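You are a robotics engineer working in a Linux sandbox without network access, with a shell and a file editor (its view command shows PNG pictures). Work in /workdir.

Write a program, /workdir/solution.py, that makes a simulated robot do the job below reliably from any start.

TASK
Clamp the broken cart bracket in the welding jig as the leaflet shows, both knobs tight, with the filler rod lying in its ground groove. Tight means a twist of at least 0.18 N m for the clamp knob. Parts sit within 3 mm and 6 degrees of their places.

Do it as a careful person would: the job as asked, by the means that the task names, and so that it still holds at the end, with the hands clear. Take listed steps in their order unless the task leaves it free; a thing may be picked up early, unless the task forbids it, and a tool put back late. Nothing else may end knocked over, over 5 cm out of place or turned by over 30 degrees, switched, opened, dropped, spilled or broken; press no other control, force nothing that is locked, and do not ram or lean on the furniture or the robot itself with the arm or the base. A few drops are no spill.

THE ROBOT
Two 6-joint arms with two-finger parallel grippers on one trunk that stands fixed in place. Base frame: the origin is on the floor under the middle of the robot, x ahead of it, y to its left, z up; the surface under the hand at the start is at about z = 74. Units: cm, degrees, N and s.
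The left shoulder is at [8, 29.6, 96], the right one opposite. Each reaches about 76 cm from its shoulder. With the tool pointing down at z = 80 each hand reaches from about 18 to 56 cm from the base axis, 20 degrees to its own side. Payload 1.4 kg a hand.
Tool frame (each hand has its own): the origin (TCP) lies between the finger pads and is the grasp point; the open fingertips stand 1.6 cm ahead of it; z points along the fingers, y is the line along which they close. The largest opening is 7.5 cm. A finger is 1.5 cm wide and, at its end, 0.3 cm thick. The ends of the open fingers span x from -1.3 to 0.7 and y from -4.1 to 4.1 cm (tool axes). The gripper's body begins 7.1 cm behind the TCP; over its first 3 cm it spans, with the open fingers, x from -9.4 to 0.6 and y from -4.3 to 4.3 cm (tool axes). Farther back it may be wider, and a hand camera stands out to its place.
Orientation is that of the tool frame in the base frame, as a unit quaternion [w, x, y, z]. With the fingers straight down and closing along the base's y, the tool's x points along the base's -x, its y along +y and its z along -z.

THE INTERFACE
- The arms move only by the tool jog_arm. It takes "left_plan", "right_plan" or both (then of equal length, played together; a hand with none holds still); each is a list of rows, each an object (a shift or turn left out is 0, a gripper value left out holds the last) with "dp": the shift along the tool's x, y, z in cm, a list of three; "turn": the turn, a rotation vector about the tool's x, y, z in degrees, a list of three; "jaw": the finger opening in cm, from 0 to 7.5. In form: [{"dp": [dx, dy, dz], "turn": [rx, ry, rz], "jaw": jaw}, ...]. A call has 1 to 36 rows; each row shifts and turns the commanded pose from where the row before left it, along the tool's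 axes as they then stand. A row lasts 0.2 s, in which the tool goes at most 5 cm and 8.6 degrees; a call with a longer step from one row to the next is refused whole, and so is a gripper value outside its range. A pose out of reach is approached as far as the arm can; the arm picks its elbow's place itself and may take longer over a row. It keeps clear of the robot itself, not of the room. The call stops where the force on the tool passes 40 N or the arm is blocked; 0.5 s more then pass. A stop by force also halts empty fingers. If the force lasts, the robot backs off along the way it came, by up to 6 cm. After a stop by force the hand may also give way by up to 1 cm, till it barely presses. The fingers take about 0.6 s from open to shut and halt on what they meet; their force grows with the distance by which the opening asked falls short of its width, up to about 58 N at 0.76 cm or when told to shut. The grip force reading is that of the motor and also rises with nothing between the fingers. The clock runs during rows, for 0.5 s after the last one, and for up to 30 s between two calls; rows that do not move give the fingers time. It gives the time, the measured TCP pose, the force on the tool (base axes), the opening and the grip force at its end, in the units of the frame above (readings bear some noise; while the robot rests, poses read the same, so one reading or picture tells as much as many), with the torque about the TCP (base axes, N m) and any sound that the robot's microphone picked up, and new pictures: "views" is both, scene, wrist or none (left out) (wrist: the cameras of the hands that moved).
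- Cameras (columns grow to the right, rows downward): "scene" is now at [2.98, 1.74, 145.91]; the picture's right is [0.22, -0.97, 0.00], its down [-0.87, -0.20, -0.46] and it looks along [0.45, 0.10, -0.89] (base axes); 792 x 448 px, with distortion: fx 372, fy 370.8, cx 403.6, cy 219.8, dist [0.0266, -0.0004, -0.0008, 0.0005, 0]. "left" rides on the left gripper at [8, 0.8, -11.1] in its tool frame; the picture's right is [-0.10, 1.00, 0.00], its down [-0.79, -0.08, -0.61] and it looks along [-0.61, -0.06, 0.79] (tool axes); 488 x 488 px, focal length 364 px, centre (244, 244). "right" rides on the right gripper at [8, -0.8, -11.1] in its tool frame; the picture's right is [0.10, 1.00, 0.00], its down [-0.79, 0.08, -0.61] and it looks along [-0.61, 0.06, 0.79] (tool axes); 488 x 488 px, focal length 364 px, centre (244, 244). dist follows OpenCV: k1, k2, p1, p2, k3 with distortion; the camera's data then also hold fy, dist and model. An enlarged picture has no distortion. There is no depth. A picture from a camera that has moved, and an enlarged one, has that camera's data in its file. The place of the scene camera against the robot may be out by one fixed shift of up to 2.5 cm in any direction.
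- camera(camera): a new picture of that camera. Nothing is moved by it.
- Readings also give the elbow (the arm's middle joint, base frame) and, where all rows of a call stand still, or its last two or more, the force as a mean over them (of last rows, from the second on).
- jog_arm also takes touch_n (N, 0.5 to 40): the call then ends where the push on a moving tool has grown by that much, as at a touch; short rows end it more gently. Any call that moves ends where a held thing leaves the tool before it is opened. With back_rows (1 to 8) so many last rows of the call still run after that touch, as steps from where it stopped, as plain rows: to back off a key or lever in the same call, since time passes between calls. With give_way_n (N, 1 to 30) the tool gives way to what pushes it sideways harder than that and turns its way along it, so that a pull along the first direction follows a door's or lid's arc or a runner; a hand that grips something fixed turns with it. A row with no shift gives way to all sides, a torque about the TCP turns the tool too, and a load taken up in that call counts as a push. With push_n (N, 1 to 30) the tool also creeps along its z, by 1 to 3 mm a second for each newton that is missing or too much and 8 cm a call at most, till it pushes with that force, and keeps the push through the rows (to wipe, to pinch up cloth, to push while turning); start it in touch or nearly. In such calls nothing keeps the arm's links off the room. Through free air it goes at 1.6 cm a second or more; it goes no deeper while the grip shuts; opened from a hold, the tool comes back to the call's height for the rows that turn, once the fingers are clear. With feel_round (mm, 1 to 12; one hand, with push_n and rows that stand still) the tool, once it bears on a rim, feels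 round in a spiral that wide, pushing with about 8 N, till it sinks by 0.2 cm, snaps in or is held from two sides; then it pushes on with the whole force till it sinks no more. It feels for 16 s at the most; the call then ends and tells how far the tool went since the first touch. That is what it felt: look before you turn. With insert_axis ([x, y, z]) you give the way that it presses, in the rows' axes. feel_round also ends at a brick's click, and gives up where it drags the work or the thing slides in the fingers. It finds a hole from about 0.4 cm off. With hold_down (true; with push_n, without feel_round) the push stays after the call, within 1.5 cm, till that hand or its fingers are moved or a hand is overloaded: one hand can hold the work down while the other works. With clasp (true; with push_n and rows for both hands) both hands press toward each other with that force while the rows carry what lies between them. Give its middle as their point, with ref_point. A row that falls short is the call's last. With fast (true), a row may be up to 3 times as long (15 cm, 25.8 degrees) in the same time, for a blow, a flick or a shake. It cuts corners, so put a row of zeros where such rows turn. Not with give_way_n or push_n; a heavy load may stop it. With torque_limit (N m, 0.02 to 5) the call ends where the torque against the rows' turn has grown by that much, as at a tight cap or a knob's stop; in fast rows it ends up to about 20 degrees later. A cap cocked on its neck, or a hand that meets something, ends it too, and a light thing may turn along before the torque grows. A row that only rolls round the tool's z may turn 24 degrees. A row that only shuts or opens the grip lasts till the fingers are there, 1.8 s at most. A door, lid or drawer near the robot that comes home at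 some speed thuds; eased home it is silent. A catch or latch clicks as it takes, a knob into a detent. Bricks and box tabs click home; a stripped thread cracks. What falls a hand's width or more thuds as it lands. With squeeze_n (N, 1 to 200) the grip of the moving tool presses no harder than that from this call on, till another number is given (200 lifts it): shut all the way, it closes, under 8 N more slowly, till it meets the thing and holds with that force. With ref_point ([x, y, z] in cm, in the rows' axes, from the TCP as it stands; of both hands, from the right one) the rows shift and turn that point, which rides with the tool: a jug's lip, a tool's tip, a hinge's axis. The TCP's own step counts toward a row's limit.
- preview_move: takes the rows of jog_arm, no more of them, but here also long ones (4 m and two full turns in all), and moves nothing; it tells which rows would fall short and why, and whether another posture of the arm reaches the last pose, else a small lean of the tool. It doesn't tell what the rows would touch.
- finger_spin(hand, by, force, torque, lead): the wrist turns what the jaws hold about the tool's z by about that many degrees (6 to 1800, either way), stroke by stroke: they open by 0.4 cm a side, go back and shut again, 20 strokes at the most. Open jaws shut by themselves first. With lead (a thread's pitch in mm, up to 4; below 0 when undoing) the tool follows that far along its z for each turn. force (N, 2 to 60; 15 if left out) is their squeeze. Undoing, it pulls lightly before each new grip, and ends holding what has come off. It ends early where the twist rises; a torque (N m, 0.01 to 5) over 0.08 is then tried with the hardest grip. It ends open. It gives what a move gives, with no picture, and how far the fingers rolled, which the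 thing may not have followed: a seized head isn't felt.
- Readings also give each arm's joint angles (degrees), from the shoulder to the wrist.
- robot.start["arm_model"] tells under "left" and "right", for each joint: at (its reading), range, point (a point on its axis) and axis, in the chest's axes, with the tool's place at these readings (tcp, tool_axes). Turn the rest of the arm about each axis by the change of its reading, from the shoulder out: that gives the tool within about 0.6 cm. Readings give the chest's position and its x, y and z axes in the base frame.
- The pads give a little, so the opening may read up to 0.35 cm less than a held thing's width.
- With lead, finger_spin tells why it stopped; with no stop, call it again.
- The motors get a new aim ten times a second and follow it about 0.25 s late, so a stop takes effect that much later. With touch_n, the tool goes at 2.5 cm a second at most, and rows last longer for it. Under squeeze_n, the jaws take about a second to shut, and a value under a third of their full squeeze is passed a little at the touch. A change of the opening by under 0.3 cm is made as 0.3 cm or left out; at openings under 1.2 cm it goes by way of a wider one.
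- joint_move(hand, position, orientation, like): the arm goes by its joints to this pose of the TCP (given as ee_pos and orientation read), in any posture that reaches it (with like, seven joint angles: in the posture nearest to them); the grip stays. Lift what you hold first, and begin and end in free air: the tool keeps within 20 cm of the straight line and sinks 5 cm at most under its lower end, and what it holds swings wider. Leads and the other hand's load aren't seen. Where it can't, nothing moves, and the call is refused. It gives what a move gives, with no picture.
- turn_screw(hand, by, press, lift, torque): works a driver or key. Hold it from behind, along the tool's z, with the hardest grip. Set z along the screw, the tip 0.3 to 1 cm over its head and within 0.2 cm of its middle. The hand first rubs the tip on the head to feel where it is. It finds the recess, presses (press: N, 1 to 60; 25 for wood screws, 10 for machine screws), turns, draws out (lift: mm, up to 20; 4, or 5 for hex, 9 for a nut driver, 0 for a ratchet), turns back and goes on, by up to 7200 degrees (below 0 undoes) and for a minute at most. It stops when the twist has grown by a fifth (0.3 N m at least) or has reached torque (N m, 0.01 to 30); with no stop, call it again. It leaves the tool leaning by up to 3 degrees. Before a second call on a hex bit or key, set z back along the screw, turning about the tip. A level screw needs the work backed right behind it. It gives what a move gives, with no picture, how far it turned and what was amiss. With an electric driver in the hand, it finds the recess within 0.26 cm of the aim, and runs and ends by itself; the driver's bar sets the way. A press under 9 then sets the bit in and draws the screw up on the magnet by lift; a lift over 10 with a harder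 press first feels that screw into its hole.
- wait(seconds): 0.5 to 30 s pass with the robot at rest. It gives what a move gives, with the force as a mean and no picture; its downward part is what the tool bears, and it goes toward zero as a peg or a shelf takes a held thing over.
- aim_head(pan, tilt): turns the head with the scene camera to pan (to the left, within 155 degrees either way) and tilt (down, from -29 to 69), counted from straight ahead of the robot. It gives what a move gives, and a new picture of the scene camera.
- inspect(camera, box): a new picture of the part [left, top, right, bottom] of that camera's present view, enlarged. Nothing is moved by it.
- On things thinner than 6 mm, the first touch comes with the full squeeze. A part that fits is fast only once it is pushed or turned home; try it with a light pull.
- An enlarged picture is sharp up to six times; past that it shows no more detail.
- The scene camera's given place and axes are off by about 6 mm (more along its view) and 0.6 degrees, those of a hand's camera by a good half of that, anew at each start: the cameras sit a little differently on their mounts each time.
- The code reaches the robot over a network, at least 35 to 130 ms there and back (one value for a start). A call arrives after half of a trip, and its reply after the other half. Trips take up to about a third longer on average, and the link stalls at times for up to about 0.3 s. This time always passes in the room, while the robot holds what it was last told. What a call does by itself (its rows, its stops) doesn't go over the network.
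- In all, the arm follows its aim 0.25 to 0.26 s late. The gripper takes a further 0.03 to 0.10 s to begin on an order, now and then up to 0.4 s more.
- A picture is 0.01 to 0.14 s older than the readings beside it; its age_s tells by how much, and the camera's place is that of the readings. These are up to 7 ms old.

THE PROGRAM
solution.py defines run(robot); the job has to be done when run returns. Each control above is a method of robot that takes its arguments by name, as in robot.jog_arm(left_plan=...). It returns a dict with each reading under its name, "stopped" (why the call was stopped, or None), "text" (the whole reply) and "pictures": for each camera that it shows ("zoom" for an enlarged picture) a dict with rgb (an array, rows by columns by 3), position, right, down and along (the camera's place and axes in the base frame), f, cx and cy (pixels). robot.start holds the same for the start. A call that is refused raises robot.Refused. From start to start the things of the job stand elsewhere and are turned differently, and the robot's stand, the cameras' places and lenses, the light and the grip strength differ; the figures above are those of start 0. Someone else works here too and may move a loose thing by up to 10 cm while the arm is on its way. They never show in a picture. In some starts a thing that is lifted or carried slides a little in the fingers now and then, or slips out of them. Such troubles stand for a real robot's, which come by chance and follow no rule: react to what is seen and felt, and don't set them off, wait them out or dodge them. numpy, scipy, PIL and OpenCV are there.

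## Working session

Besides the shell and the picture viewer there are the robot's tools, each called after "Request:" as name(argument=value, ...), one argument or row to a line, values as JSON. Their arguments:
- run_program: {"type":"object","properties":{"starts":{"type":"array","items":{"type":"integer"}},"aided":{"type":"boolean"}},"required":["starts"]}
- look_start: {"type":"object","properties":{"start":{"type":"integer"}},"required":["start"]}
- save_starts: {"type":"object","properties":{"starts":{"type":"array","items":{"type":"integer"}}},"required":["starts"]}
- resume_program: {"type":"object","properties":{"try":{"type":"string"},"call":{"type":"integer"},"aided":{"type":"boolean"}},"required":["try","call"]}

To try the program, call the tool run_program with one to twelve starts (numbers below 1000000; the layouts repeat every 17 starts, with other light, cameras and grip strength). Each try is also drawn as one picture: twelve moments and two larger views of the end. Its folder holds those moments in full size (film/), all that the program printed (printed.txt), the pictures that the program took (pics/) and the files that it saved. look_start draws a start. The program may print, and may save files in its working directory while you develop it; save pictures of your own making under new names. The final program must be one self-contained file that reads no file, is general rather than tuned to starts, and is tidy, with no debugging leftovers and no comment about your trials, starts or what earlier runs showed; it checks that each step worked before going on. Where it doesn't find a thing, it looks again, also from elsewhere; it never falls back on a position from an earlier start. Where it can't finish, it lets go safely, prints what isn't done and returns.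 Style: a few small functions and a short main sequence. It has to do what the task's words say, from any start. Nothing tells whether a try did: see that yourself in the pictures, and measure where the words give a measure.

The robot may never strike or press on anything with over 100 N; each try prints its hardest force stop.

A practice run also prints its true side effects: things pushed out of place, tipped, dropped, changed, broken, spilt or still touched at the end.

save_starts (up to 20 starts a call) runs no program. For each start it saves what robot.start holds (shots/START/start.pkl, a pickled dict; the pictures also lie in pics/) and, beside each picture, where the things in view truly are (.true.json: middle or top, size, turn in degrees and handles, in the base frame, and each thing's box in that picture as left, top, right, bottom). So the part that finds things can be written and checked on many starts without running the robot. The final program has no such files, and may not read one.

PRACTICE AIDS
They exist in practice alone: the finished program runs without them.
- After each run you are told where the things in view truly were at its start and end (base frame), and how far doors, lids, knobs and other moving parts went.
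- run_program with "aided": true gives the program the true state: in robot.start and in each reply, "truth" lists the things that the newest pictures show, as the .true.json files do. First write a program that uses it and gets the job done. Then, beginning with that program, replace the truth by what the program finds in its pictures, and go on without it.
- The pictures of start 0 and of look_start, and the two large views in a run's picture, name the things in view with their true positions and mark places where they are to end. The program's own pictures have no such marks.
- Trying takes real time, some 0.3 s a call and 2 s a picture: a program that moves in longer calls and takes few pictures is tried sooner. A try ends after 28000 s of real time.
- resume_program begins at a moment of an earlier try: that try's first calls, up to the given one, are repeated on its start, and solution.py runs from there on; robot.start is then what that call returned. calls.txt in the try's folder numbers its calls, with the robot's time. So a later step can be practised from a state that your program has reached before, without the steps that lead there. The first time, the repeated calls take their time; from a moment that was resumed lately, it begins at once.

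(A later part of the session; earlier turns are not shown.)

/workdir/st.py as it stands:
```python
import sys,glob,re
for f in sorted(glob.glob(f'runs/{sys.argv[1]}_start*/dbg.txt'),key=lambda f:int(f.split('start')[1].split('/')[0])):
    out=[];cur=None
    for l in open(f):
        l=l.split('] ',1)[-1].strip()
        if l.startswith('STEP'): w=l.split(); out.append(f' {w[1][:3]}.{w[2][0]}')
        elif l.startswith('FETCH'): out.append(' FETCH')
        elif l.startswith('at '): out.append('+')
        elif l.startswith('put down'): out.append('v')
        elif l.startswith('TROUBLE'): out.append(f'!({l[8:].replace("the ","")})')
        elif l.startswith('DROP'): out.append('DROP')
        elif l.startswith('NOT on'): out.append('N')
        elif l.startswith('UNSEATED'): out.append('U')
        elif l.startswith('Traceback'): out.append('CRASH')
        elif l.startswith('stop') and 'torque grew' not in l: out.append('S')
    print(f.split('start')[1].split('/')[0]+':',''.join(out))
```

Request:
run_program(
  starts=[106,122,118,127,114,131,148,132,166,183,149],
)

```text
start 106: the program ran to its end; ended at 1020 s after 698 calls; force stops 0; side effects: none; picture: runs/035_start106/film.png
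truly, at the start (base frame, cm): backing block middle [55.0, 4.5, 75.0], turned 25.0 degrees; heel bar middle [54.0, -21.5, 75.4], turned -29.0 degrees; locating pin middle [44.4, 18.7, 77.2], turned -71.0 degrees; locating pin middle [45.9, 14.6, 77.2], turned -71.0 degrees; round bracket half middle [30.9, 22.4, 75.0], turned -78.0 degrees; square bracket half middle [37.2, -33.4, 75.0], turned -15.0 degrees; clamp strap middle [28.7, 35.7, 74.5], turned 123.0 degrees; clamp strap middle [33.3, -1.0, 74.5], turned 19.0 degrees; filler rod middle [34.0, -21.1, 75.6], turned -65.0 degrees; clamp knob middle [43.0, -24.3, 75.1], turned -128.0 degrees; clamp knob middle [31.1, -9.6, 75.1], turned -7.0 degrees; rod rest middle [34.0, -21.1, 74.8], turned -65.0 degrees; pin block middle [45.2, 16.7, 75.1], turned -71.0 degrees
truly, at the end (base frame, cm): backing block middle [42.5, -3.0, 75.4], turned 90.0 degrees; heel bar middle [48.3, -3.0, 77.0], turned 90.0 degrees; locating pin middle [42.5, -11.5, 77.1], turned -91.0 degrees; locating pin middle [42.5, 5.5, 77.1], turned -90.0 degrees; round bracket half middle [42.6, 2.4, 77.4], turned -90.0 degrees; square bracket half middle [42.6, -8.4, 77.4], turned -91.0 degrees; clamp strap middle [45.4, -7.2, 78.9], turned -91.0 degrees; clamp strap middle [45.4, 1.1, 78.9], turned -90.0 degrees; filler rod middle [42.6, -3.0, 78.3], turned -90.0 degrees; clamp knob middle [45.6, 1.2, 80.5], turned 161.0 degrees; clamp knob middle [45.6, -7.3, 80.5], turned -137.0 degrees; rod rest middle [34.0, -21.1, 74.8], turned -65.0 degrees; drink holder middle [27.5, -53.8, 76.8], turned -90.0 degrees; console lid middle [36.5, -49.5, 75.2], turned -90.0 degrees; ball cup middle [44.5, -45.5, 75.1], turned -90.0 degrees; pin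 block middle [45.2, 16.9, 75.1], turned -70.0 degrees
Done.

start 122: the program ran to its end; ended at 1424 s after 987 calls; force stops 0; side effects: none; picture: runs/035_start122/film.png
truly, at the start (base frame, cm): backing block middle [28.0, 4.4, 75.0], turned -136.0 degrees; heel bar middle [56.5, -40.3, 75.4], turned 148.0 degrees; locating pin middle [52.2, 13.6, 77.2], turned -98.0 degrees; locating pin middle [51.6, 9.2, 77.2], turned -98.0 degrees; round bracket half middle [43.4, 25.3, 75.0], turned 110.0 degrees; square bracket half middle [41.1, -31.0, 75.0], turned -55.0 degrees; clamp strap middle [31.8, 26.7, 74.5], turned -150.0 degrees; clamp strap middle [35.5, 2.0, 74.5], turned -175.0 degrees; filler rod middle [30.4, -16.0, 75.6], turned -84.0 degrees; clamp knob middle [53.7, -4.7, 75.1], turned 156.0 degrees; clamp knob middle [21.1, -21.0, 75.1], turned 58.0 degrees; rod rest middle [30.4, -16.0, 74.8], turned -84.0 degrees; pin block middle [51.9, 11.4, 75.1], turned -98.0 degrees
truly, at the end (base frame, cm): backing block middle [42.5, -8.0, 75.4], turned 90.0 degrees; heel bar middle [48.3, -8.0, 77.0], turned -90.0 degrees; locating pin middle [42.5, -16.5, 77.1], turned 177.0 degrees; locating pin middle [42.5, 0.5, 77.1], turned 90.0 degrees; round bracket half middle [42.5, -2.5, 77.4], turned -90.0 degrees; square bracket half middle [42.5, -13.4, 77.4], turned -90.0 degrees; clamp strap middle [45.4, -3.8, 78.9], turned -91.0 degrees; clamp strap middle [45.4, -12.2, 78.9], turned -90.0 degrees; filler rod middle [42.1, -7.9, 78.3], turned -91.0 degrees; clamp knob middle [45.7, -3.7, 80.5], turned 68.0 degrees; clamp knob middle [45.7, -12.3, 80.5], turned -63.0 degrees; rod rest middle [30.4, -16.0, 74.8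], turned -84.0 degrees; drink holder middle [27.5, -58.8, 76.8], turned -90.0 degrees; console lid middle [36.5, -54.5, 75.2], turned -90.0 degrees; ball cup middle [44.5, -50.5, 75.1], turned -90.0 degrees
Not done (the fingers missed the rod): rod

start 118: the program ran to its end; ended at 1176 s after 783 calls; force stops 0; side effects: none; picture: runs/035_start118/film.png
truly, at the start (base frame, cm): backing block middle [62.2, 33.4, 75.0], turned -42.0 degrees; heel bar middle [44.9, -30.6, 75.4], turned -59.0 degrees; locating pin middle [49.5, 36.6, 77.2], turned -125.0 degrees; locating pin middle [47.0, 32.9, 77.2], turned -125.0 degrees; round bracket half middle [28.0, 8.4, 75.0], turned -170.0 degrees; square bracket half middle [35.6, -29.5, 75.0], turned -94.0 degrees; clamp strap middle [29.9, 35.7, 74.5], turned 125.0 degrees; clamp strap middle [40.9, 20.5, 74.5], turned -56.0 degrees; filler rod middle [39.0, -17.8, 75.6], turned -120.0 degrees; clamp knob middle [51.7, -16.3, 75.1], turned 27.0 degrees; clamp knob middle [32.0, -5.5, 75.1], turned 125.0 degrees; drink holder middle [27.5, -48.8, 76.8], turned -90.0 degrees; console lid middle [36.5, -44.5, 75.2], turned -90.0 degrees; ball cup middle [44.5, -40.5, 75.1], turned -90.0 degrees; pin block middle [48.2, 34.7, 75.1], turned -125.0 degrees; ball cup middle [44.5, -47.1, 75.1], turned -90.0 degrees
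truly, at the end (base frame, cm): backing block middle [42.5, 1.9, 75.4], turned -90.0 degrees; heel bar middle [48.3, 2.0, 77.0], turned 90.0 degrees; locating pin middle [42.5, 10.5, 77.1], turned 90.0 degrees; locating pin middle [42.5, -6.6, 77.1], turned 90.0 degrees; round bracket half middle [42.5, 7.4, 77.4], turned -90.0 degrees; square bracket half middle [42.5, -3.6, 77.4], turned -90.0 degrees; clamp strap middle [45.4, -2.3, 78.9], turned -90.0 degrees; clamp strap middle [45.4, 6.2, 78.9], turned -90.0 degrees; filler rod middle [42.6, 1.9, 78.2], turned -90.0 degrees; clamp knob middle [45.7, -2.3, 80.5], turned -78.0 degrees; clamp knob middle [45.8, 6.2, 80.5], turned 9.0 degrees; drink holder middle [27.5, -48.8, 76.8], turned -90.0 degrees; console lid middle [36.5, -44.5, 75.2], turned -90.0 degrees; rod rest middle [39.0, -17.8, 74.8], turned -120.0 degrees; ball cup middle [44.5, -40.5, 75.1], turned -90.0 degrees; pin block middle [48.1, 34.7, 75.1], turned -124.0 degrees
Done.

start 127: the program ran to its end; ended at 1253 s after 862 calls; force stops 0; side effects: none; picture: runs/035_start127/film.png
truly, at the start (base frame, cm): backing block middle [60.4, 22.3, 75.0], turned 121.0 degrees; heel bar middle [63.8, -17.6, 75.4], turned -94.0 degrees; locating pin middle [53.4, 35.9, 77.2], turned -90.0 degrees; locating pin middle [53.4, 31.5, 77.2], turned -90.0 degrees; round bracket half middle [40.8, 30.0, 75.0], turned 165.0 degrees; square bracket half middle [61.7, -2.9, 75.0], turned -62.0 degrees; clamp strap middle [31.6, 44.6, 74.5], turned 85.0 degrees; clamp strap middle [51.6, 47.0, 74.5], turned 111.0 degrees; filler rod middle [37.1, -18.0, 75.6], turned -52.0 degrees; clamp knob middle [47.6, -19.6, 75.1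], turned -123.0 degrees; rod rest middle [37.1, -18.0, 74.8], turned -52.0 degrees; pin block middle [53.4, 33.7, 75.1], turned -90.0 degrees
truly, at the end (base frame, cm): backing block middle [47.5, 2.0, 75.4], turned 91.0 degrees; heel bar middle [53.3, 2.0, 77.0], turned -90.0 degrees; locating pin middle [47.5, 10.5, 77.1], turned -91.0 degrees; locating pin middle [47.5, -6.6, 77.1], turned -90.0 degrees; round bracket half middle [47.6, 7.5, 77.4], turned -90.0 degrees; square bracket half middle [47.6, -3.5, 77.4], turned -90.0 degrees; clamp strap middle [50.4, 6.2, 78.9], turned -90.0 degrees; clamp strap middle [50.4, -2.3, 78.9], turned -90.0 degrees; filler rod middle [47.5, 2.0, 78.2], turned -90.0 degrees; clamp knob middle [50.6, -2.1, 80.5], turned 133.0 degrees; clamp knob middle [50.6, 6.2, 80.5], turned 147.0 degrees; drink holder middle [32.5, -48.8, 76.8], turned -90.0 degrees; rod rest middle [37.1, -18.0, 74.8], turned -52.0 degrees; console lid middle [41.5, -44.5, 75.2], turned -90.0 degrees; ball cup middle [49.5, -40.5, 75.1], turned -90.0 degrees
Done.

start 114: the program ran to its end; ended at 1224 s after 865 calls; force stops 0; side effects: none; picture: runs/035_start114/film.png
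truly, at the start (base frame, cm): backing block middle [31.4, 4.3, 75.0], turned -83.0 degrees; heel bar middle [33.9, -30.8, 75.4], turned 146.0 degrees; locating pin middle [36.9, 30.2, 77.2], turned -82.0 degrees; locating pin middle [37.6, 25.8, 77.2], turned -82.0 degrees; round bracket half middle [21.2, 13.3, 75.0], turned 68.0 degrees; square bracket half middle [49.4, -31.4, 75.0], turned 130.0 degrees; clamp strap middle [33.6, 15.9, 74.5], turned 57.0 degrees; clamp strap middle [53.2, 18.6, 74.5], turned 14.0 degrees; filler rod middle [28.2, -22.3, 75.6], turned -61.0 degrees; clamp knob middle [31.6, -4.3, 75.1], turned -63.0 degrees; clamp knob middle [29.1, -13.6, 75.1], turned 159.0 degrees; pin block middle [37.2, 28.0, 75.1], turned -82.0 degrees; rod rest middle [28.2, -22.3, 74.8], turned -61.0 degrees
truly, at the end (base frame, cm): backing block middle [42.5, -3.0, 75.4], turned -90.0 degrees; heel bar middle [48.3, -3.1, 77.0], turned -90.0 degrees; locating pin middle [42.5, 5.4, 77.1], turned -90.0 degrees; locating pin middle [42.5, -11.5, 77.1], turned -90.0 degrees; round bracket half middle [42.4, 2.3, 77.4], turned -90.0 degrees; square bracket half middle [42.5, -8.6, 77.4], turned -90.0 degrees; clamp strap middle [45.4, 1.2, 78.9], turned -89.0 degrees; clamp strap middle [45.4, -7.3, 78.9], turned -90.0 degrees; filler rod middle [42.4, -3.1, 78.3], turned -90.0 degrees; clamp knob middle [45.6, 1.1, 80.5], turned -134.0 degrees; clamp knob middle [45.7, -7.1, 80.5], turned 63.0 degrees; rod rest middle [28.1, -22.3, 74.8], turned -61.0 degrees; pin block middle [37.2, 28.0, 75.1], turned -82.0 degrees; drink holder middle [27.5, -53.8, 76.8], turned -90.0 degrees; console lid middle [36.5, -49.5, 75.2], turned -90.0 degrees; ball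 cup middle [44.5, -45.5, 75.1], turned -90.0 degrees
Done.

start 131: the program ran to its end; ended at 1149 s after 791 calls; force stops 0; side effects: none; picture: runs/035_start131/film.png
truly, at the start (base frame, cm): backing block middle [31.4, 4.3, 75.0], turned -83.0 degrees; heel bar middle [33.9, -30.8, 75.4], turned 146.0 degrees; locating pin middle [36.9, 30.2, 77.2], turned -82.0 degrees; locating pin middle [37.6, 25.8, 77.2], turned -82.0 degrees; round bracket half middle [21.2, 13.3, 75.0], turned 68.0 degrees; square bracket half middle [49.4, -31.4, 75.0], turned 130.0 degrees; clamp strap middle [33.6, 15.9, 74.5], turned 57.0 degrees; clamp strap middle [53.2, 18.6, 74.5], turned 14.0 degrees; filler rod middle [28.2, -22.3, 75.6], turned -61.0 degrees; clamp knob middle [31.6, -4.3, 75.1], turned -63.0 degrees; clamp knob middle [29.1, -13.6, 75.1], turned 159.0 degrees; pin block middle [37.2, 28.0, 75.1], turned -82.0 degrees; rod rest middle [28.2, -22.3, 74.8], turned -61.0 degrees
truly, at the end (base frame, cm): backing block middle [42.5, -3.1, 75.4], turned -90.0 degrees; heel bar middle [48.3, -3.0, 77.0], turned -90.0 degrees; locating pin middle [42.5, 5.5, 77.1], turned -90.0 degrees; locating pin middle [42.5, -11.6, 77.1], turned -90.0 degrees; round bracket half middle [42.5, 2.5, 77.4], turned -91.0 degrees; square bracket half middle [42.6, -8.5, 77.4], turned -90.0 degrees; clamp strap middle [45.4, 1.2, 78.9], turned -90.0 degrees; clamp strap middle [45.4, -7.3, 78.9], turned -90.0 degrees; filler rod middle [42.6, -3.0, 78.2], turned 90.0 degrees; clamp knob middle [45.6, 1.1, 80.5], turned -137.0 degrees; clamp knob middle [45.7, -7.1, 80.5], turned 68.0 degrees; rod rest middle [28.1, -22.2, 74.8], turned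 -60.0 degrees; pin block middle [37.1, 28.1, 75.1], turned -82.0 degrees; drink holder middle [27.5, -53.8, 76.8], turned -90.0 degrees; console lid middle [36.5, -49.5, 75.2], turned -90.0 degrees; ball cup middle [44.5, -45.5, 75.1], turned -90.0 degrees
Done.

start 148: the program ran to its end; ended at 1084 s after 740 calls; force stops 0; side effects: none; picture: runs/035_start148/film.png
truly, at the start (base frame, cm): backing block middle [31.4, 4.3, 75.0], turned -83.0 degrees; heel bar middle [33.9, -30.8, 75.4], turned 146.0 degrees; locating pin middle [36.9, 30.2, 77.2], turned -82.0 degrees; locating pin middle [37.6, 25.8, 77.2], turned -82.0 degrees; round bracket half middle [21.2, 13.3, 75.0], turned 68.0 degrees; square bracket half middle [49.4, -31.4, 75.0], turned 130.0 degrees; clamp strap middle [33.6, 15.9, 74.5], turned 57.0 degrees; clamp strap middle [53.2, 18.6, 74.5], turned 14.0 degrees; filler rod middle [28.2, -22.3, 75.6], turned -61.0 degrees; clamp knob middle [31.6, -4.3, 75.1], turned -63.0 degrees; clamp knob middle [29.1, -13.6, 75.1], turned 159.0 degrees; rod rest middle [28.2, -22.3, 74.8], turned -61.0 degrees; pin block middle [37.2, 28.0, 75.1], turned -82.0 degrees
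truly, at the end (base frame, cm): backing block middle [42.5, -3.1, 75.4], turned -90.0 degrees; heel bar middle [48.3, -3.0, 77.0], turned -90.0 degrees; locating pin middle [42.5, 5.5, 77.1], turned -90.0 degrees; locating pin middle [42.5, -11.5, 77.1], turned -90.0 degrees; round bracket half middle [42.5, 2.5, 77.4], turned -90.0 degrees; square bracket half middle [42.5, -8.5, 77.4], turned -90.0 degrees; clamp strap middle [45.4, 1.2, 78.9], turned -90.0 degrees; clamp strap middle [45.4, -7.3, 78.9], turned -90.0 degrees; filler rod middle [42.6, -3.0, 78.2], turned -90.0 degrees; clamp knob middle [45.6, 1.1, 80.5], turned -138.0 degrees; clamp knob middle [45.7, -7.1, 80.5], turned 66.0 degrees; rod rest middle [28.2, -22.3, 74.8], turned -61.0 degrees; pin block middle [37.2, 28.0, 75.1], turned -82.0 degrees; drink holder middle [27.5, -53.8, 76.8], turned -90.0 degrees; console lid middle [36.5, -49.5, 75.2], turned -90.0 degrees; ball cup middle [44.5, -45.5, 75.1], turned -90.0 degrees
Done.

start 132: the program ran to its end; ended at 1278 s after 916 calls; force stops 0; side effects: none; picture: runs/035_start132/film.png
truly, at the start (base frame, cm): backing block middle [36.0, 11.5, 75.0], turned -6.0 degrees; heel bar middle [55.7, -26.8, 75.4], turned 36.0 degrees; locating pin middle [64.2, 24.6, 77.2], turned -91.0 degrees; locating pin middle [64.1, 20.2, 77.2], turned -91.0 degrees; round bracket half middle [52.8, 35.6, 75.0], turned 85.0 degrees; square bracket half middle [41.9, -22.7, 75.0], turned 15.0 degrees; clamp strap middle [46.4, 23.4, 74.5], turned 26.0 degrees; clamp strap middle [37.3, 21.3, 74.5], turned -59.0 degrees; filler rod middle [42.3, -12.5, 75.6], turned -54.0 degrees; clamp knob middle [75.7, -21.7, 75.1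], turned 129.0 degrees; clamp knob middle [39.7, 2.4, 75.1], turned -84.0 degrees; drink holder middle [37.5, -48.8, 76.8], turned -90.0 degrees; console lid middle [46.5, -44.5, 75.2], turned -90.0 degrees; stem cap middle [36.5, -60.5, 74.7], turned -90.0 degrees; ball cup middle [54.5, -40.5, 75.1], turned -90.0 degrees; ball cup middle [54.5, -47.1, 75.1], turned -90.0 degrees
truly, at the end (base frame, cm): backing block middle [52.5, 2.0, 75.4], turned 90.0 degrees; heel bar middle [58.3, 1.9, 77.0], turned 90.0 degrees; locating pin middle [52.5, -6.5, 77.1], turned 90.0 degrees; locating pin middle [52.5, 10.5, 77.1], turned 90.0 degrees; round bracket half middle [52.6, 7.5, 77.4], turned -90.0 degrees; square bracket half middle [52.6, -3.4, 77.4], turned -90.0 degrees; clamp strap middle [46.4, 23.4, 74.5], turned 26.0 degrees; clamp strap middle [53.9, 19.5, 77.8], turned -1.0 degrees; filler rod middle [42.3, -12.5, 75.6], turned -54.0 degrees; clamp knob middle [75.7, -21.7, 75.1], turned 129.0 degrees; clamp knob middle [39.7, 2.4, 75.1], turned -84.0 degrees; drink holder middle [37.5, -48.8, 76.8], turned -90.0 degrees; console lid middle [46.5, -44.5, 75.2], turned -90.0 degrees; rod rest middle [42.3, -12.5, 74.8], turned -54.0 degrees
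Not done (the strap does not go in): strap, strap, knob, knob, rod

start 166: the program ran to its end; ended at 1240 s after 829 calls; force stops 0; side effects: none; picture: runs/035_start166/film.png
truly, at the start (base frame, cm): backing block middle [36.0, 11.5, 75.0], turned -6.0 degrees; heel bar middle [55.7, -26.8, 75.4], turned 36.0 degrees; locating pin middle [64.2, 24.6, 77.2], turned -91.0 degrees; locating pin middle [64.1, 20.2, 77.2], turned -91.0 degrees; round bracket half middle [52.8, 35.6, 75.0], turned 85.0 degrees; square bracket half middle [41.9, -22.7, 75.0], turned 15.0 degrees; clamp strap middle [46.4, 23.4, 74.5], turned 26.0 degrees; clamp strap middle [37.3, 21.3, 74.5], turned -59.0 degrees; filler rod middle [42.3, -12.5, 75.6], turned -54.0 degrees; clamp knob middle [39.7, 2.4, 75.1], turned -84.0 degrees; rod rest middle [42.3, -12.5, 74.8], turned -54.0 degrees; pin block middle [64.1, 22.4, 75.1], turned -91.0 degrees
truly, at the end (base frame, cm): backing block middle [52.5, 2.0, 75.4], turned 90.0 degrees; heel bar middle [58.3, 1.9, 77.0], turned -90.0 degrees; locating pin middle [52.5, -6.5, 77.1], turned -90.0 degrees; locating pin middle [52.5, 10.5, 77.1], turned -90.0 degrees; round bracket half middle [52.5, 7.5, 77.4], turned -90.0 degrees; square bracket half middle [52.6, -3.5, 77.4], turned -90.0 degrees; clamp strap middle [55.4, -2.2, 78.9], turned -90.0 degrees; clamp strap middle [55.4, 6.2, 78.9], turned -91.0 degrees; filler rod middle [52.4, 2.0, 78.2], turned -90.0 degrees; clamp knob middle [55.6, -2.1, 80.5], turned 131.0 degrees; clamp knob middle [55.6, 6.2, 80.5], turned 150.0 degrees; drink holder middle [37.5, -48.8, 76.8], turned -90.0 degrees; console lid middle [46.5, -44.5, 75.2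], turned -90.0 degrees; rod rest middle [42.4, -12.5, 74.8], turned -54.0 degrees
Done.

start 183: the program ran to its end; ended at 1266 s after 783 calls; force stops 0; side effects: none; picture: runs/035_start183/film.png
truly, at the start (base frame, cm): backing block middle [36.0, 11.6, 75.0], turned -6.0 degrees; heel bar middle [55.7, -26.7, 75.4], turned 36.0 degrees; locating pin middle [64.2, 24.6, 77.2], turned -91.0 degrees; locating pin middle [64.1, 20.2, 77.2], turned -91.0 degrees; round bracket half middle [52.8, 35.7, 75.0], turned 85.0 degrees; square bracket half middle [41.9, -22.7, 75.0], turned 15.0 degrees; clamp strap middle [46.4, 23.4, 74.5], turned 26.0 degrees; clamp strap middle [37.3, 21.3, 74.5], turned -59.0 degrees; filler rod middle [42.4, -12.5, 75.6], turned -54.0 degrees; clamp knob middle [75.7, -21.6, 75.1], turned 129.0 degrees; clamp knob middle [39.7, 2.5, 75.1], turned -84.0 degrees; drink holder middle [37.5, -48.8, 76.8], turned -90.0 degrees; console lid middle [46.5, -44.5, 75.2], turned -90.0 degrees; stem cap middle [36.5, -60.5, 74.7], turned -90.0 degrees; ball cup middle [54.5, -40.5, 75.1], turned -90.0 degrees; ball cup middle [54.5, -47.1, 75.1], turned -90.0 degrees
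truly, at the end (base frame, cm): backing block middle [52.5, 1.9, 75.4], turned 90.0 degrees; heel bar middle [58.3, 2.0, 77.0], turned -90.0 degrees; locating pin middle [52.5, -6.4, 77.1], turned -90.0 degrees; locating pin middle [52.5, 10.5, 77.1], turned -91.0 degrees; round bracket half middle [52.6, 7.5, 77.4], turned -90.0 degrees; square bracket half middle [52.5, -3.4, 77.4], turned -91.0 degrees; clamp strap middle [55.4, -2.2, 78.9], turned -91.0 degrees; clamp strap middle [55.4, 6.2, 78.9], turned -91.0 degrees; filler rod middle [52.5, 2.1, 78.3], turned -90.0 degrees; clamp knob middle [55.8, -2.2, 80.5], turned -17.0 degrees; clamp knob middle [55.6, 6.3, 80.5], turned 147.0 degrees; drink holder middle [37.5, -48.8, 76.8], turned -90.0 degrees; console lid middle [46.5, -44.5, 75.2], turned -90.0 degrees; rod rest middle [42.2, -12.3, 74.8], turned -55.0 degrees; ball cup middle [54.5, -40.5, 75.1], turned -90.0 degrees
Done.

start 149: the program ran to its end; ended at 1451 s after 951 calls; force stops 0; side effects: none; picture: runs/035_start149/film.png
truly, at the start (base frame, cm): backing block middle [36.0, 11.5, 75.0], turned -6.0 degrees; heel bar middle [55.7, -26.8, 75.4], turned 36.0 degrees; locating pin middle [64.2, 24.6, 77.2], turned -91.0 degrees; locating pin middle [64.1, 20.2, 77.2], turned -91.0 degrees; round bracket half middle [52.8, 35.6, 75.0], turned 85.0 degrees; square bracket half middle [41.9, -22.7, 75.0], turned 15.0 degrees; clamp strap middle [46.4, 23.4, 74.5], turned 26.0 degrees; clamp strap middle [37.3, 21.3, 74.5], turned -59.0 degrees; filler rod middle [42.3, -12.5, 75.6], turned -54.0 degrees; clamp knob middle [75.7, -21.7, 75.1], turned 129.0 degrees; clamp knob middle [39.7, 2.4, 75.1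], turned -84.0 degrees; drink holder middle [37.5, -48.8, 76.8], turned -90.0 degrees; console lid middle [46.5, -44.5, 75.2], turned -90.0 degrees; stem cap middle [36.5, -60.5, 74.7], turned -90.0 degrees; ball cup middle [54.5, -40.5, 75.1], turned -90.0 degrees; ball cup middle [54.5, -47.1, 75.1], turned -90.0 degrees
truly, at the end (base frame, cm): backing block middle [52.5, 2.0, 75.4], turned -89.0 degrees; heel bar middle [58.3, 1.9, 77.0], turned -90.0 degrees; locating pin middle [52.5, -6.4, 77.1], turned 90.0 degrees; locating pin middle [52.5, 10.5, 77.1], turned 89.0 degrees; round bracket half middle [52.5, 7.5, 77.4], turned -90.0 degrees; square bracket half middle [52.5, -3.4, 77.4], turned -91.0 degrees; clamp strap middle [55.4, -2.2, 78.9], turned -91.0 degrees; clamp strap middle [55.4, 6.2, 78.9], turned -91.0 degrees; filler rod middle [52.4, 2.1, 78.3], turned -90.0 degrees; clamp knob middle [55.8, -2.2, 80.5], turned -4.0 degrees; clamp knob middle [55.6, 6.2, 80.5], turned 149.0 degrees; drink holder middle [37.5, -48.8, 76.8], turned -90.0 degrees; rod rest middle [42.3, -12.5, 74.8], turned -54.0 degrees; console lid middle [46.5, -44.5, 75.2], turned -90.0 degrees
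Done.
```

```bash
cd /workdir; python3 st.py 035; awk '/SEATED rod/{p=1} p' runs/035_start122/dbg.txt | grep -v "travel\|spent" | cut -c1-200; echo; awk '/STEP strap/{p=1} p' runs/035_start132/dbg.txt | grep -v "spent\|travel" | cut -c1-220 | head -90
```

```text
106:  blo.l+ pin.l+ pin.l+ hee.r+ rou.l+ squ.r+ str.r+ str.lv str.rSDROP!(a part slipped out of fingers) str.r+ kno.r+ kno.r+ rod.r+ sli.-
114:  blo.r+ pin.l+ pin.l+ hee.r+ rou.l+ squ.r+ str.lv str.r+ str.lv str.r+ kno.r+ kno.r+ rod.r+ rod.r!(fingers missed rod) rod.lv rod.l+ sli.-
118:  blo.lv blo.l+!(block is not seen in hand)v blo.r++ pin.l+ pin.l+ hee.r!(heel is not where it was) hee.r+ rou.l+ squ.r+ str.l+ str.lv str.r+ kno.l+ kno.r+ rod.r+ sli.-
122:  blo.r+ pin.lv pin.r+ pin.l+ hee.r+ rou.l+ squ.r+ str.l+ pus.l str.l+ kno.r+ kno.rv kno.r+ rod.r+ rod.r!(fingers missed rod) rod.l+ rod.r!(fingers missed rod) rod.l+ rod.l!(fingers missed rod) rod.l!(fingers missed rod)
127:  blo.l+ pin.l+ pin.l+ hee.rv hee.l+ rou.l+ squ.l+ str.lv str.l+ str.lv str.r+++ kno.r+++ kno.rv kno.r+ rod.r+ sli.-
131:  blo.r+ pin.l+ pin.l+ hee.r+ rou.l+ squ.r+ str.lv str.r+ str.lv str.r+ kno.r+ kno.r+ rod.r+ rod.r!(fingers missed rod) sli.-
132:  blo.l+ pin.lv pin.r+ pin.lv pin.l+ hee.rv hee.lSDROP!(a part slipped out of fingers) hee.rv hee.l+ rou.l+ squ.rSDROP!(a part slipped out of fingers) squ.r+ str.lSDROP!(a part slipped out of fingers) str.lv str.l+++!(strap does not go in)v str.l+++!(strap does not go in)v str.l+++!(strap does not go in)v str.l+++!(strap does not go in)v
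148:  blo.r+ pin.l+ pin.l+ hee.r+ rou.l+ squ.r+ str.lv str.r!(strap is not where it was) str.r+ str.lv str.r+ kno.r+ kno.r+ rod.r+ sli.-
149:  blo.l!(block is not where it was) blo.r+ pin.lv pin.r+ pin.lv pin.l+ hee.rv hee.l+++ rou.l+ squ.r+ str.l+ str.lv str.r+++ kno.l+ kno.rv kno.r+ rod.r+ sli.-
166:  blo.l+ pin.l+ pin.l++ hee.rv hee.l+ rou.l+ squ.r+ str.l++ str.lv str.r++ kno.l+ kno.rv kno.r+ rod.r+ sli.-
183:  blo.l+ pin.l++ pin.l++ hee.rv hee.l+ rou.l!(round is not where it was) rou.l+ squ.r+ str.l+ str.lv str.r+ kno.l+ kno.rv kno.r+ rod.r+ sli.-
[747 1297s] SEATED rod 0.71 [-0.75 -0.52  0.2  -0.49  0.01  0.07] d106 d107 d108
[765 1321s]    examined rod [44.75 -7.5  75.  ] 0.88 [43.48 -7.08 78.19] [-0.06  0.    1.  ] -0.18 17 d109 d110 d111
[767 1324s] STEP rod right 0.01 [42.94 -7.09 80.12  0.64 20.    0.  ] [43.15 -7.12 80.2   0.31 20.    0.  ] twist 0.00 [ 0.52 -0.    1.78] 2.30
[770 1328s]    locate rod 0.51 [-0.    0.09 -0.33  0.1  -0.02 -0.24] d112
[772 1330s]    locate rod 0.52 [ 0.03  0.24 -0.05 -0.03 -0.09  0.08] d113
[775 1336s]    gripped 0.00 0.50 0.50 [-0.17 -0.09  0.19  0.02 -0.01  0.27] [-0.9 -0.8 11.7]
[776 1338s] TROUBLE the fingers missed the rod
[799 1371s]    examined rod [44.  -7.5 75. ] 0.89 [43.47 -7.1  78.25] [-0.05  0.03  1.  ] -0.12 17 d114 d115 d116
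[801 1374s] STEP rod left 0.39 [42.78 -7.1  80.09  0.6  30.    0.  ] [42.99 -7.13 80.17  0.31 30.    0.  ] twist 0.00 [ 0.68 -0.    1.75] 2.30
[804 1379s]    locate rod 0.62 [-0.    0.24 -0.45 -0.11  0.24 -0.12] d117
[806 1380s]    locate rod 0.70 [-0.03  0.54  0.16 -0.03  0.18  0.14] d118
[809 1386s]    gripped 0.37 0.50 0.50 [-0.4  -0.03  0.16  0.07  0.05  0.12] [-2.   2.   5.9]
[814 1394s]    measure 0.70 slid [-0.23 -1.95 -0.36 -0.16 -0.05  0.27] hand [ 0.05  1.94  0.09  0.03 -0.23  0.22] d119 d120
[814 1394s]       miss [ 0.67 -0.39 -0.49  8.81  0.4  -2.43] 8.84
[816 1398s]       miss [ 0.21  1.48  0.15 -0.06  0.28  0.  ] 0.30
[818 1400s]       miss [ 0.24  0.97  0.07 -0.08 -0.01  0.07] 0.08
[820 1402s]       miss [-0.14  0.64  0.12 -0.01 -0.03  0.01] 0.03
[821 1403s]       sink 0.56 [ 0.11 -0.    0.03 -0.02  0.05 -0.44] [-0.5  0.4 -0.3] [ 0.04 -0.01  0.  ]
[822 1404s]       at [ 0.21  0.18 -0.02 -0.04  0.08 -0.08]
[823 1405s]       sink -0.06 [ 0.   -0.   -0.    0.    0.01 -0.01] [-0.5 -0.2  0.3] [0.   0.05 0.  ]
[824 1406s]       down [ 0.25  0.19  0.03 -0.04  0.08 -0.17]
[832 1416s] SEATED rod 0.72 [-0.77 -0.55  0.17 -0.48  0.02  0.07] d121 d122 d123
[850 1439s]    examined rod [44.25 -7.5  75.  ] 0.91 [43.5  -7.09 78.24] [ 0.05 -0.01  1.  ] -0.13 17 d124 d125 d126
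[852 1441s] STEP rod right 0.01 [42.97 -7.09 80.12  0.57 20.    0.  ] [43.15 -7.12 80.2   0.31 20.    0.  ] twist 0.00 [-0.52  0.    1.78] 2.30
[855 1446s]    locate rod 0.52 [-0.    0.1  -0.25  0.04 -0.01 -0.24] d127
[857 1447s]    locate rod 0.51 [ 0.02  0.14 -0.03 -0.01 -0.09  0.08] d128
[860 1453s]    gripped 0.00 0.50 0.50 [ 0.    0.17 -0.1   0.16 -0.01  0.24] [-2.1 -1.8 13.5]
[861 1455s] TROUBLE the fingers missed the rod
[884 1483s]    examined rod [44.25 -7.5  75.  ] 0.89 [43.53 -7.09 78.25] [-0.05  0.03  1.  ] -0.12 17 d129 d130 d131
[886 1485s] STEP rod left 0.40 [42.84 -7.09 80.09  0.53 30.    0.  ] [42.99 -7.13 80.17  0.31 30.    0.  ] twist 0.00 [ 0.68 -0.    1.75] 2.30
[889 1490s]    locate rod 0.65 [-0.01  0.32 -0.3  -0.09  0.25 -0.11] d132
[891 1491s]    locate rod 0.68 [-0.03  0.43 -0.16 -0.15  0.02  0.08] d133
[894 1497s]    gripped 0.31 0.50 0.50 [0.06 0.18 0.29 0.16 0.02 0.15] [-1.6  0.6  7. ]
[899 1505s]    measure 0.77 slid [-0.28 -2.24 -0.46 -0.18 -0.05  0.36] hand [ 0.01  1.9   0.04 -0.01 -0.24  0.2 ] d134 d135
[899 1505s]       miss [-0.07 -0.17 -0.64  8.93  0.45 -2.21] 8.96
[901 1509s]       miss [ 0.28  2.07  0.46 -0.22 -0.02  0.01] 0.24
[903 1511s]       miss [ 0.38  1.26  0.23 -0.15  0.1  -0.1 ] 0.19
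[905 1513s]       miss [ 0.31  0.23  0.55 -0.04 -0.08  0.02] 0.11
[907 1514s]       miss [ 0.01 -0.   -0.18 -0.02 -0.01  0.  ] 0.02
[908 1515s]       sink 0.57 [ 0.   -0.   -0.   -0.01  0.08 -0.52] [-0.5  0.4  0.1] [-0.01  0.   -0.02]
[909 1516s]       at [ 0.16  0.26  0.3  -0.02  0.04 -0.07]
[910 1517s]       sink -0.05 [-0.    0.    0.   -0.01 -0.    0.  ] [ 0.4 -0.7  0.1] [-0.01  0.01 -0.03]
[911 1518s]       down [ 0.2   0.27  0.33 -0.03  0.04 -0.16]
[919 1527s] SEATED rod 0.73 [-0.91 -0.53  0.17 -0.49  0.02  0.06] d136 d137 d138
[937 1548s]    examined rod [44.25 -7.5  75.  ] 0.87 [43.5  -7.09 78.24] [ 0.05 -0.02  1.  ] -0.13 17 d139 d140 d141
[939 1550s] STEP rod left 0.39 [42.81 -7.09 80.09  0.54 30.    0.  ] [42.99 -7.13 80.17  0.31 30.   -0.  ] twist 0.00 [-0.68  0.    1.75] 2.30
[942 1555s]    locate rod 0.63 [-0.01  0.39 -0.48 -0.14  0.21 -0.08] d142
[944 1557s]    locate rod 0.69 [-0.03  0.46  0.24 -0.    0.14  0.09] d143
[947 1562s]    gripped 0.00 0.50 0.50 [-0.02  0.29 -0.26  0.19  0.06  0.12] [-0.7  1.2  4.5]
[948 1564s] TROUBLE the fingers missed the rod
[971 1590s]    examined rod [44.25 -7.5  75.  ] 0.90 [43.56 -7.09 78.24] [-0.04  0.03  1.  ] -0.13 17 d144 d145 d146
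[973 1591s] STEP rod left 0.40 [42.87 -7.09 80.09  0.54 30.    0.  ] [42.99 -7.13 80.17  0.31 30.    0.  ] twist 0.00 [ 0.68 -0.    1.75] 2.30
[976 1595s]    locate rod 0.67 [-0.    0.29 -0.56 -0.12  0.23 -0.13] d147
[978 1596s]    locate rod 0.67 [-0.04  0.54  0.46 -0.02  0.15  0.13] d148
[981 1602s]    gripped 0.00 0.50 0.50 [ 0.08  0.27 -0.19  0.17 -0.    0.15] [-0.3 -0.5  4.8]
[982 1603s] TROUBLE the fingers missed the rod

[532 905s] STEP strap left 0.29 [37.71 21.26 75.9  31.43 30.    0.  ] [56.    6.25 80.32  0.41 30.   -0.  ] twist 0.00 [-0.68  0.    1.9 ] 3.96
[535 909s]    locate strap 0.74 [-0.01  0.42  0.23 -0.21 -0.25  0.1 ] d090
[537 911s]    locate strap 0.67 [ 0.07  0.33  0.02 -0.09 -0.08  0.05] d091
[539 913s]    gripped 2.08 2.16 2.16 [ 0.24 -0.18  0.09 -0.01 -0.12  0.03] [-0.2  0.2 -0.8]
[542 917s]    stop jog_arm stopped in row 4 (left hand): the held thing left the tool; the commanded pose is now the measured one
[542 917s]    DROP strap 0.00 [40.27 18.7  85.42 26.53 29.59  0.47]
[542 917s] TROUBLE a part slipped out of the fingers
[555 930s]    examined strap [38. 24. 75.] 1.06 [36.73 22.34 75.17] [-0.08  1.    0.01] -0.16 6 d092
[557 950s] STEP strap left 15.16 [ 39.06  24.01  76.12  25.67 -25.     0.  ] [ 39.1   -4.98  80.35 -30.    65.    -0.  ] twist 0.00 [-2.83  1.04  0.5 ] 2.80
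[560 955s]    locate strap 0.93 [-0.49 -0.21  0.39 -0.18 -0.12 -0.04] d093
[562 957s]    locate strap 0.89 [ 0.12 -0.07  0.12  0.01  0.04  0.07] d094
[564 959s]    gripped 1.00 1.00 1.00 [-0.43  0.26  0.15 -0.01 -0.    0.05] [0.1 0.1 0.4]
[568 977s]    put down 0.84 [ 0.23  0.12  0.29 -0.04 -0.01  0.18] d095
[570 982s]       sink 0.50 [ 0.12  0.07  0.04 -0.03  0.04 -0.49] [ 0.6  0.9 -0.9] [0.01 0.01 0.03]
[571 984s]       sink 0.50 [-0.89 -0.87  0.13  0.17 -0.23 -0.09] [-0.9  0.8  1.7] [0.04 0.08 0.  ]
[572 986s]       sink -0.22 [ 0.11  0.03  0.09 -0.02  0.03  0.07] [ 1.2 -1.1 -1.5] [-0.02 -0.01  0.06]
[595 1018s]    examined strap [40.   -5.25 75.  ] 0.99 [39.41 -5.77 77.85] [-1.  0.  0.] 0.33 16 d096 d097 d098
[597 1020s] STEP strap left 2.44 [ 40.21  -4.38  78.51  60.05 -35.     0.  ] [55.69  6.25 80.02  0.41 55.   -0.  ] twist 0.00 [-0.99  0.    1.6 ] 3.96
[600 1027s]    locate strap 0.88 [-0.28  0.13 -0.77  0.04 -0.22  0.05] d099
[602 1029s]    locate strap 0.83 [-0.01 -0.06  0.57 -0.02  0.06  0.16] d100
[604 1031s]    gripped 2.10 2.16 2.16 [ 0.08 -0.21 -0.33 -0.06 -0.03 -0.05] [-0.1  0.2 -0.2]
[609 1042s]    measure 0.77 slid [-0.   -0.14  0.12 -0.02 -0.04 -0.04] hand [-0.74 -0.81  0.05 -0.15 -0.29 -0.12] d101 d102
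[609 1042s]       miss [ 0.66  0.09 -0.3   0.49  0.32 -2.04] 0.60
[611 1044s]       miss [-0.13  0.37  0.35 -0.04  0.02  0.03] 0.06
[612 1045s]       sink 1.07 [-0.51 -1.16 -0.01  0.34 -0.22 -0.53] [-1.2  1.1  2.4] [0.01 0.06 0.01]
[613 1046s]       at [-0.39 -1.55 -0.19  0.47 -0.23 -0.07]
[617 1051s]    measure 0.71 slid [ 0.34  0.96 -0.55  0.    0.01  0.07] hand [-0.22 -1.21  0.68 -0.14 -0.15 -0.12] d103 d104
[617 1052s]       miss [ 0.18 -0.75 -0.52  0.36 -0.08 -1.51] 0.39
[619 1054s]       miss [ 0.66 -0.25  0.53  0.04  0.11 -0.  ] 0.13
[621 1056s]       miss [ 0.29 -0.17  0.17  0.03 -0.05  0.13] 0.06
[622 1057s]       sink 0.97 [-0.36 -0.76  0.2   0.32 -0.17 -0.46] [-1.1  0.1  2.1] [ 0.04  0.03 -0.03]
[623 1058s]       at [-0.91 -0.54 -0.27  0.32 -0.13 -0.11]
[627 1063s]    measure 0.70 slid [-0.37  0.23 -0.26  0.01  0.03  0.01] hand [-0.33 -1.45  0.29 -0.07 -0.09 -0.14] d105 d106
[627 1063s]       miss [-0.33  0.54 -0.66  0.27 -0.08 -1.57] 0.30
[629 1066s]       miss [ 0.06 -0.62 -0.04  0.2   0.17  0.16] 0.27
[631 1068s]       miss [ 0.15 -0.1   0.02  0.01  0.06  0.09] 0.06
[632 1069s]       sink 1.01 [-0.67 -1.01  0.04  0.32 -0.19 -0.53] [-0.4 -0.8  1.8] [ 0.04  0.03 -0.03]
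[633 1070s]       at [-0.91 -0.92 -0.27  0.4  -0.26 -0.14]
[633 1070s] TROUBLE the strap does not go in
[638 1081s]    put down 0.62 [ 0.02 -0.09  0.16  0.05  0.02 -0.05] d107
[640 1084s]       sink 0.44 [ 0.08 -0.08 -0.11 -0.03 -0.03 -0.27] [0.  1.1 0.1] [-0.01  0.04  0.02]
[641 1085s]       sink 0.44 [ 1.1  -0.42 -0.21  0.11  0.17 -0.07] [-1.2  1.1  2.7] [-0.07  0.03 -0.01]
[642 1086s]       sink -0.34 [-0.19 -0.1  -0.06  0.02 -0.02  0.06] [ 0.2  0.5 -1. ] [ 0.01 -0.01 -0.02]
[666 1119s]    examined strap [43.  10.5 75. ] 0.95 [42.23  9.46 77.22] [-1.    0.04  0.02] -0.26 15 d108 d109 d110
[668 1123s] STEP strap left 3.11 [ 42.96  10.72  77.02  60.79 -35.    -0.  ] [57.18  6.26 79.88  0.41 55.   -0.  ] twist 0.00 [0.5  0.   1.46] 3.96
[671 1129s]    locate strap 0.77 [-0.01 -0.01 -0.69 -0.38  0.16 -0.2 ] d111
[673 1131s]    locate strap 0.77 [-0.03  0.01 -0.11  0.02  0.04 -0.14] d112
[676 1134s]    gripped 2.10 2.16 2.16 [ 0.21  0.33  0.01  0.09 -0.   -0.15] [0.1 0.7 0.4]
[681 1146s]    measure 0.74 slid [ 0.12 -0.81  0.6   0.32 -0.03 -0.37] hand [-0.99 -0.56 -0.34  0.02 -0.21 -0.08] d113 d114
[681 1146s]       miss [ 0.76  0.74  0.67  0.73  0.13 -2.12] 0.77
[683 1149s]       miss [-0.45  0.35  0.27  0.15  0.16  0.08] 0.22
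[685 1152s]       miss [ 0.13 -0.19  0.78 -0.2   0.02  0.07] 0.23
[687 1154s]       miss [-0.74  0.29 -0.75  0.26 -0.1   0.29] 0.31
[689 1156s]       miss [ 0.61 -0.32  0.75 -0.27  0.01 -0.04] 0.30
[691 1158s]       miss [ 0.01 -0.42  0.25 -0.11 -0.3   0.21] 0.33
[693 1160s]       miss [ 0.08 -0.14  0.07 -0.09 -0.04  0.03] 0.10
[694 1162s]       sink 1.07 [-0.3  -0.77  0.1   0.19 -0.18 -0.52] [-1.   0.2  1.9] [ 0.05  0.07 -0.01]
[695 1163s]       at [ 0.13 -1.32  1.33  0.08 -0.22 -0.02]
[699 1169s]    measure 0.70 slid [-0.94  0.83 -0.69  0.07  0.07  0.02] hand [-1.15 -0.32 -0.71  0.05 -0.29 -0.11] d115 d116
[699 1169s]       miss [ 0.94 -1.16 -0.62  0.25  0.1  -1.56] 0.29
[701 1171s]       miss [-0.18  0.04  0.41 -0.08 -0.13 -0.07] 0.16
[703 1173s]       miss [-0.07  0.09  0.2  -0.11 -0.14  0.01] 0.19
[705 1175s]       miss [-0.87  0.89 -1.19  0.21 -0.07  0.06] 0.27
[707 1178s]       miss [ 0.58 -0.17  0.99 -0.05  0.24  0.04] 0.28
[709 1180s]       miss [ 0.19 -0.26  0.25 -0.13  0.05 -0.04] 0.15
[711 1183s]       miss [-0.69  0.24 -1.34  0.35 -0.06  0.26] 0.40
[713 1185s]       miss [ 0.76 -0.31  0.9  -0.21  0.07  0.01] 0.26
[716 1189s]       sink 1.00 [-0.41 -0.76  0.04  0.29 -0.13 -0.53] [-0.8  0.8  1.6] [ 0.01  0.04 -0.01]
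[717 1190s]       at [ 0.15 -1.57  1.24  0.26  0.   -0.09]
[721 1196s]    measure 0.72 slid [ 0.04  0.19 -0.03  0.   -0.    0.01] hand [-1.11 -0.3  -0.42  0.14 -0.04 -0.13] d117 d118
[721 1196s]       miss [ 0.53 -0.57  0.17  0.23 -0.05 -1.74] 0.24
[723 1199s]       miss [-0.36  0.69 -0.2   0.08  0.05  0.06] 0.10
[725 1202s]       miss [ 0.37  0.02  1.02 -0.19  0.16 -0.  ] 0.29
[727 1204s]       miss [-0.62  0.4  -0.83  0.23  0.05  0.15] 0.27
[729 1206s]       miss [-0.45  0.26 -0.68  0.13  0.08  0.05] 0.18
[731 1208s]       miss [ 0.74 -0.64  1.27 -0.31  0.01 -0.04] 0.36
[733 1211s]       miss [ 0.01 -0.61  0.31 -0.15 -0.42  0.24] 0.46
[735 1213s]       miss [ 0.02 -0.14  0.12  0.1   0.07  0.02] 0.13
[738 1217s]       sink 1.18 [-0.41 -0.76  0.04  0.28 -0.14 -0.69] [-0.9  0.5  2.1] [ 0.05  0.08 -0.04]
[739 1218s]       at [ 0.09 -1.66  1.33  0.09 -0.34 -0.1 ]
[739 1218s] TROUBLE the strap does not go in
[743 1229s]    put down 0.69 [-0.08 -0.1   0.02 -0.09 -0.01  0.09] d119
[745 1232s]       sink 0.47 [ 0.   -0.    0.   -0.01 -0.03 -0.58] [-1.9 -1.1 -0.6] [0.04 0.   0.  ]
[746 1234s]       sink 0.47 [-1.28 -0.06  0.09 -0.01 -0.18 -0.09] [-2.5 -0.6  2.5] [ 0.04  0.04 -0.03]
[770 1270s]    examined strap [55.75 20.5  75.  ] 0.93 [54.95 19.37 77.45] [-1.    0.01  0.  ] -0.06 17 d120 d121 d122
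[772 1273s] STEP strap left 3.33 [ 54.96  20.83  80.32  89.62 -35.    -0.  ] [53.88  6.24 79.88  0.41 55.   -0.  ] twist 0.00 [-2.8   0.    1.46] 3.96
[775 1280s]    locate strap 0.76 [ 0.01 -0.02  0.17 -0.21 -0.11  0.04] d123
[777 1282s]    locate strap 0.76 [-0.01 -0.    0.34  0.05  0.07  0.06] d124
[779 1284s]    gripped 2.12 2.16 2.16 [-0.14 -0.01  0.04  0.03 -0.09  0.01] [0.3 1.1 0.2]
[784 1297s]    measure 0.70 slid [ 0.24  0.6   1.17 -0.07 -0.07  0.08] hand [-0.15 -1.21  0.66 -0.19 -0.12 -0.13] d125 d126
```

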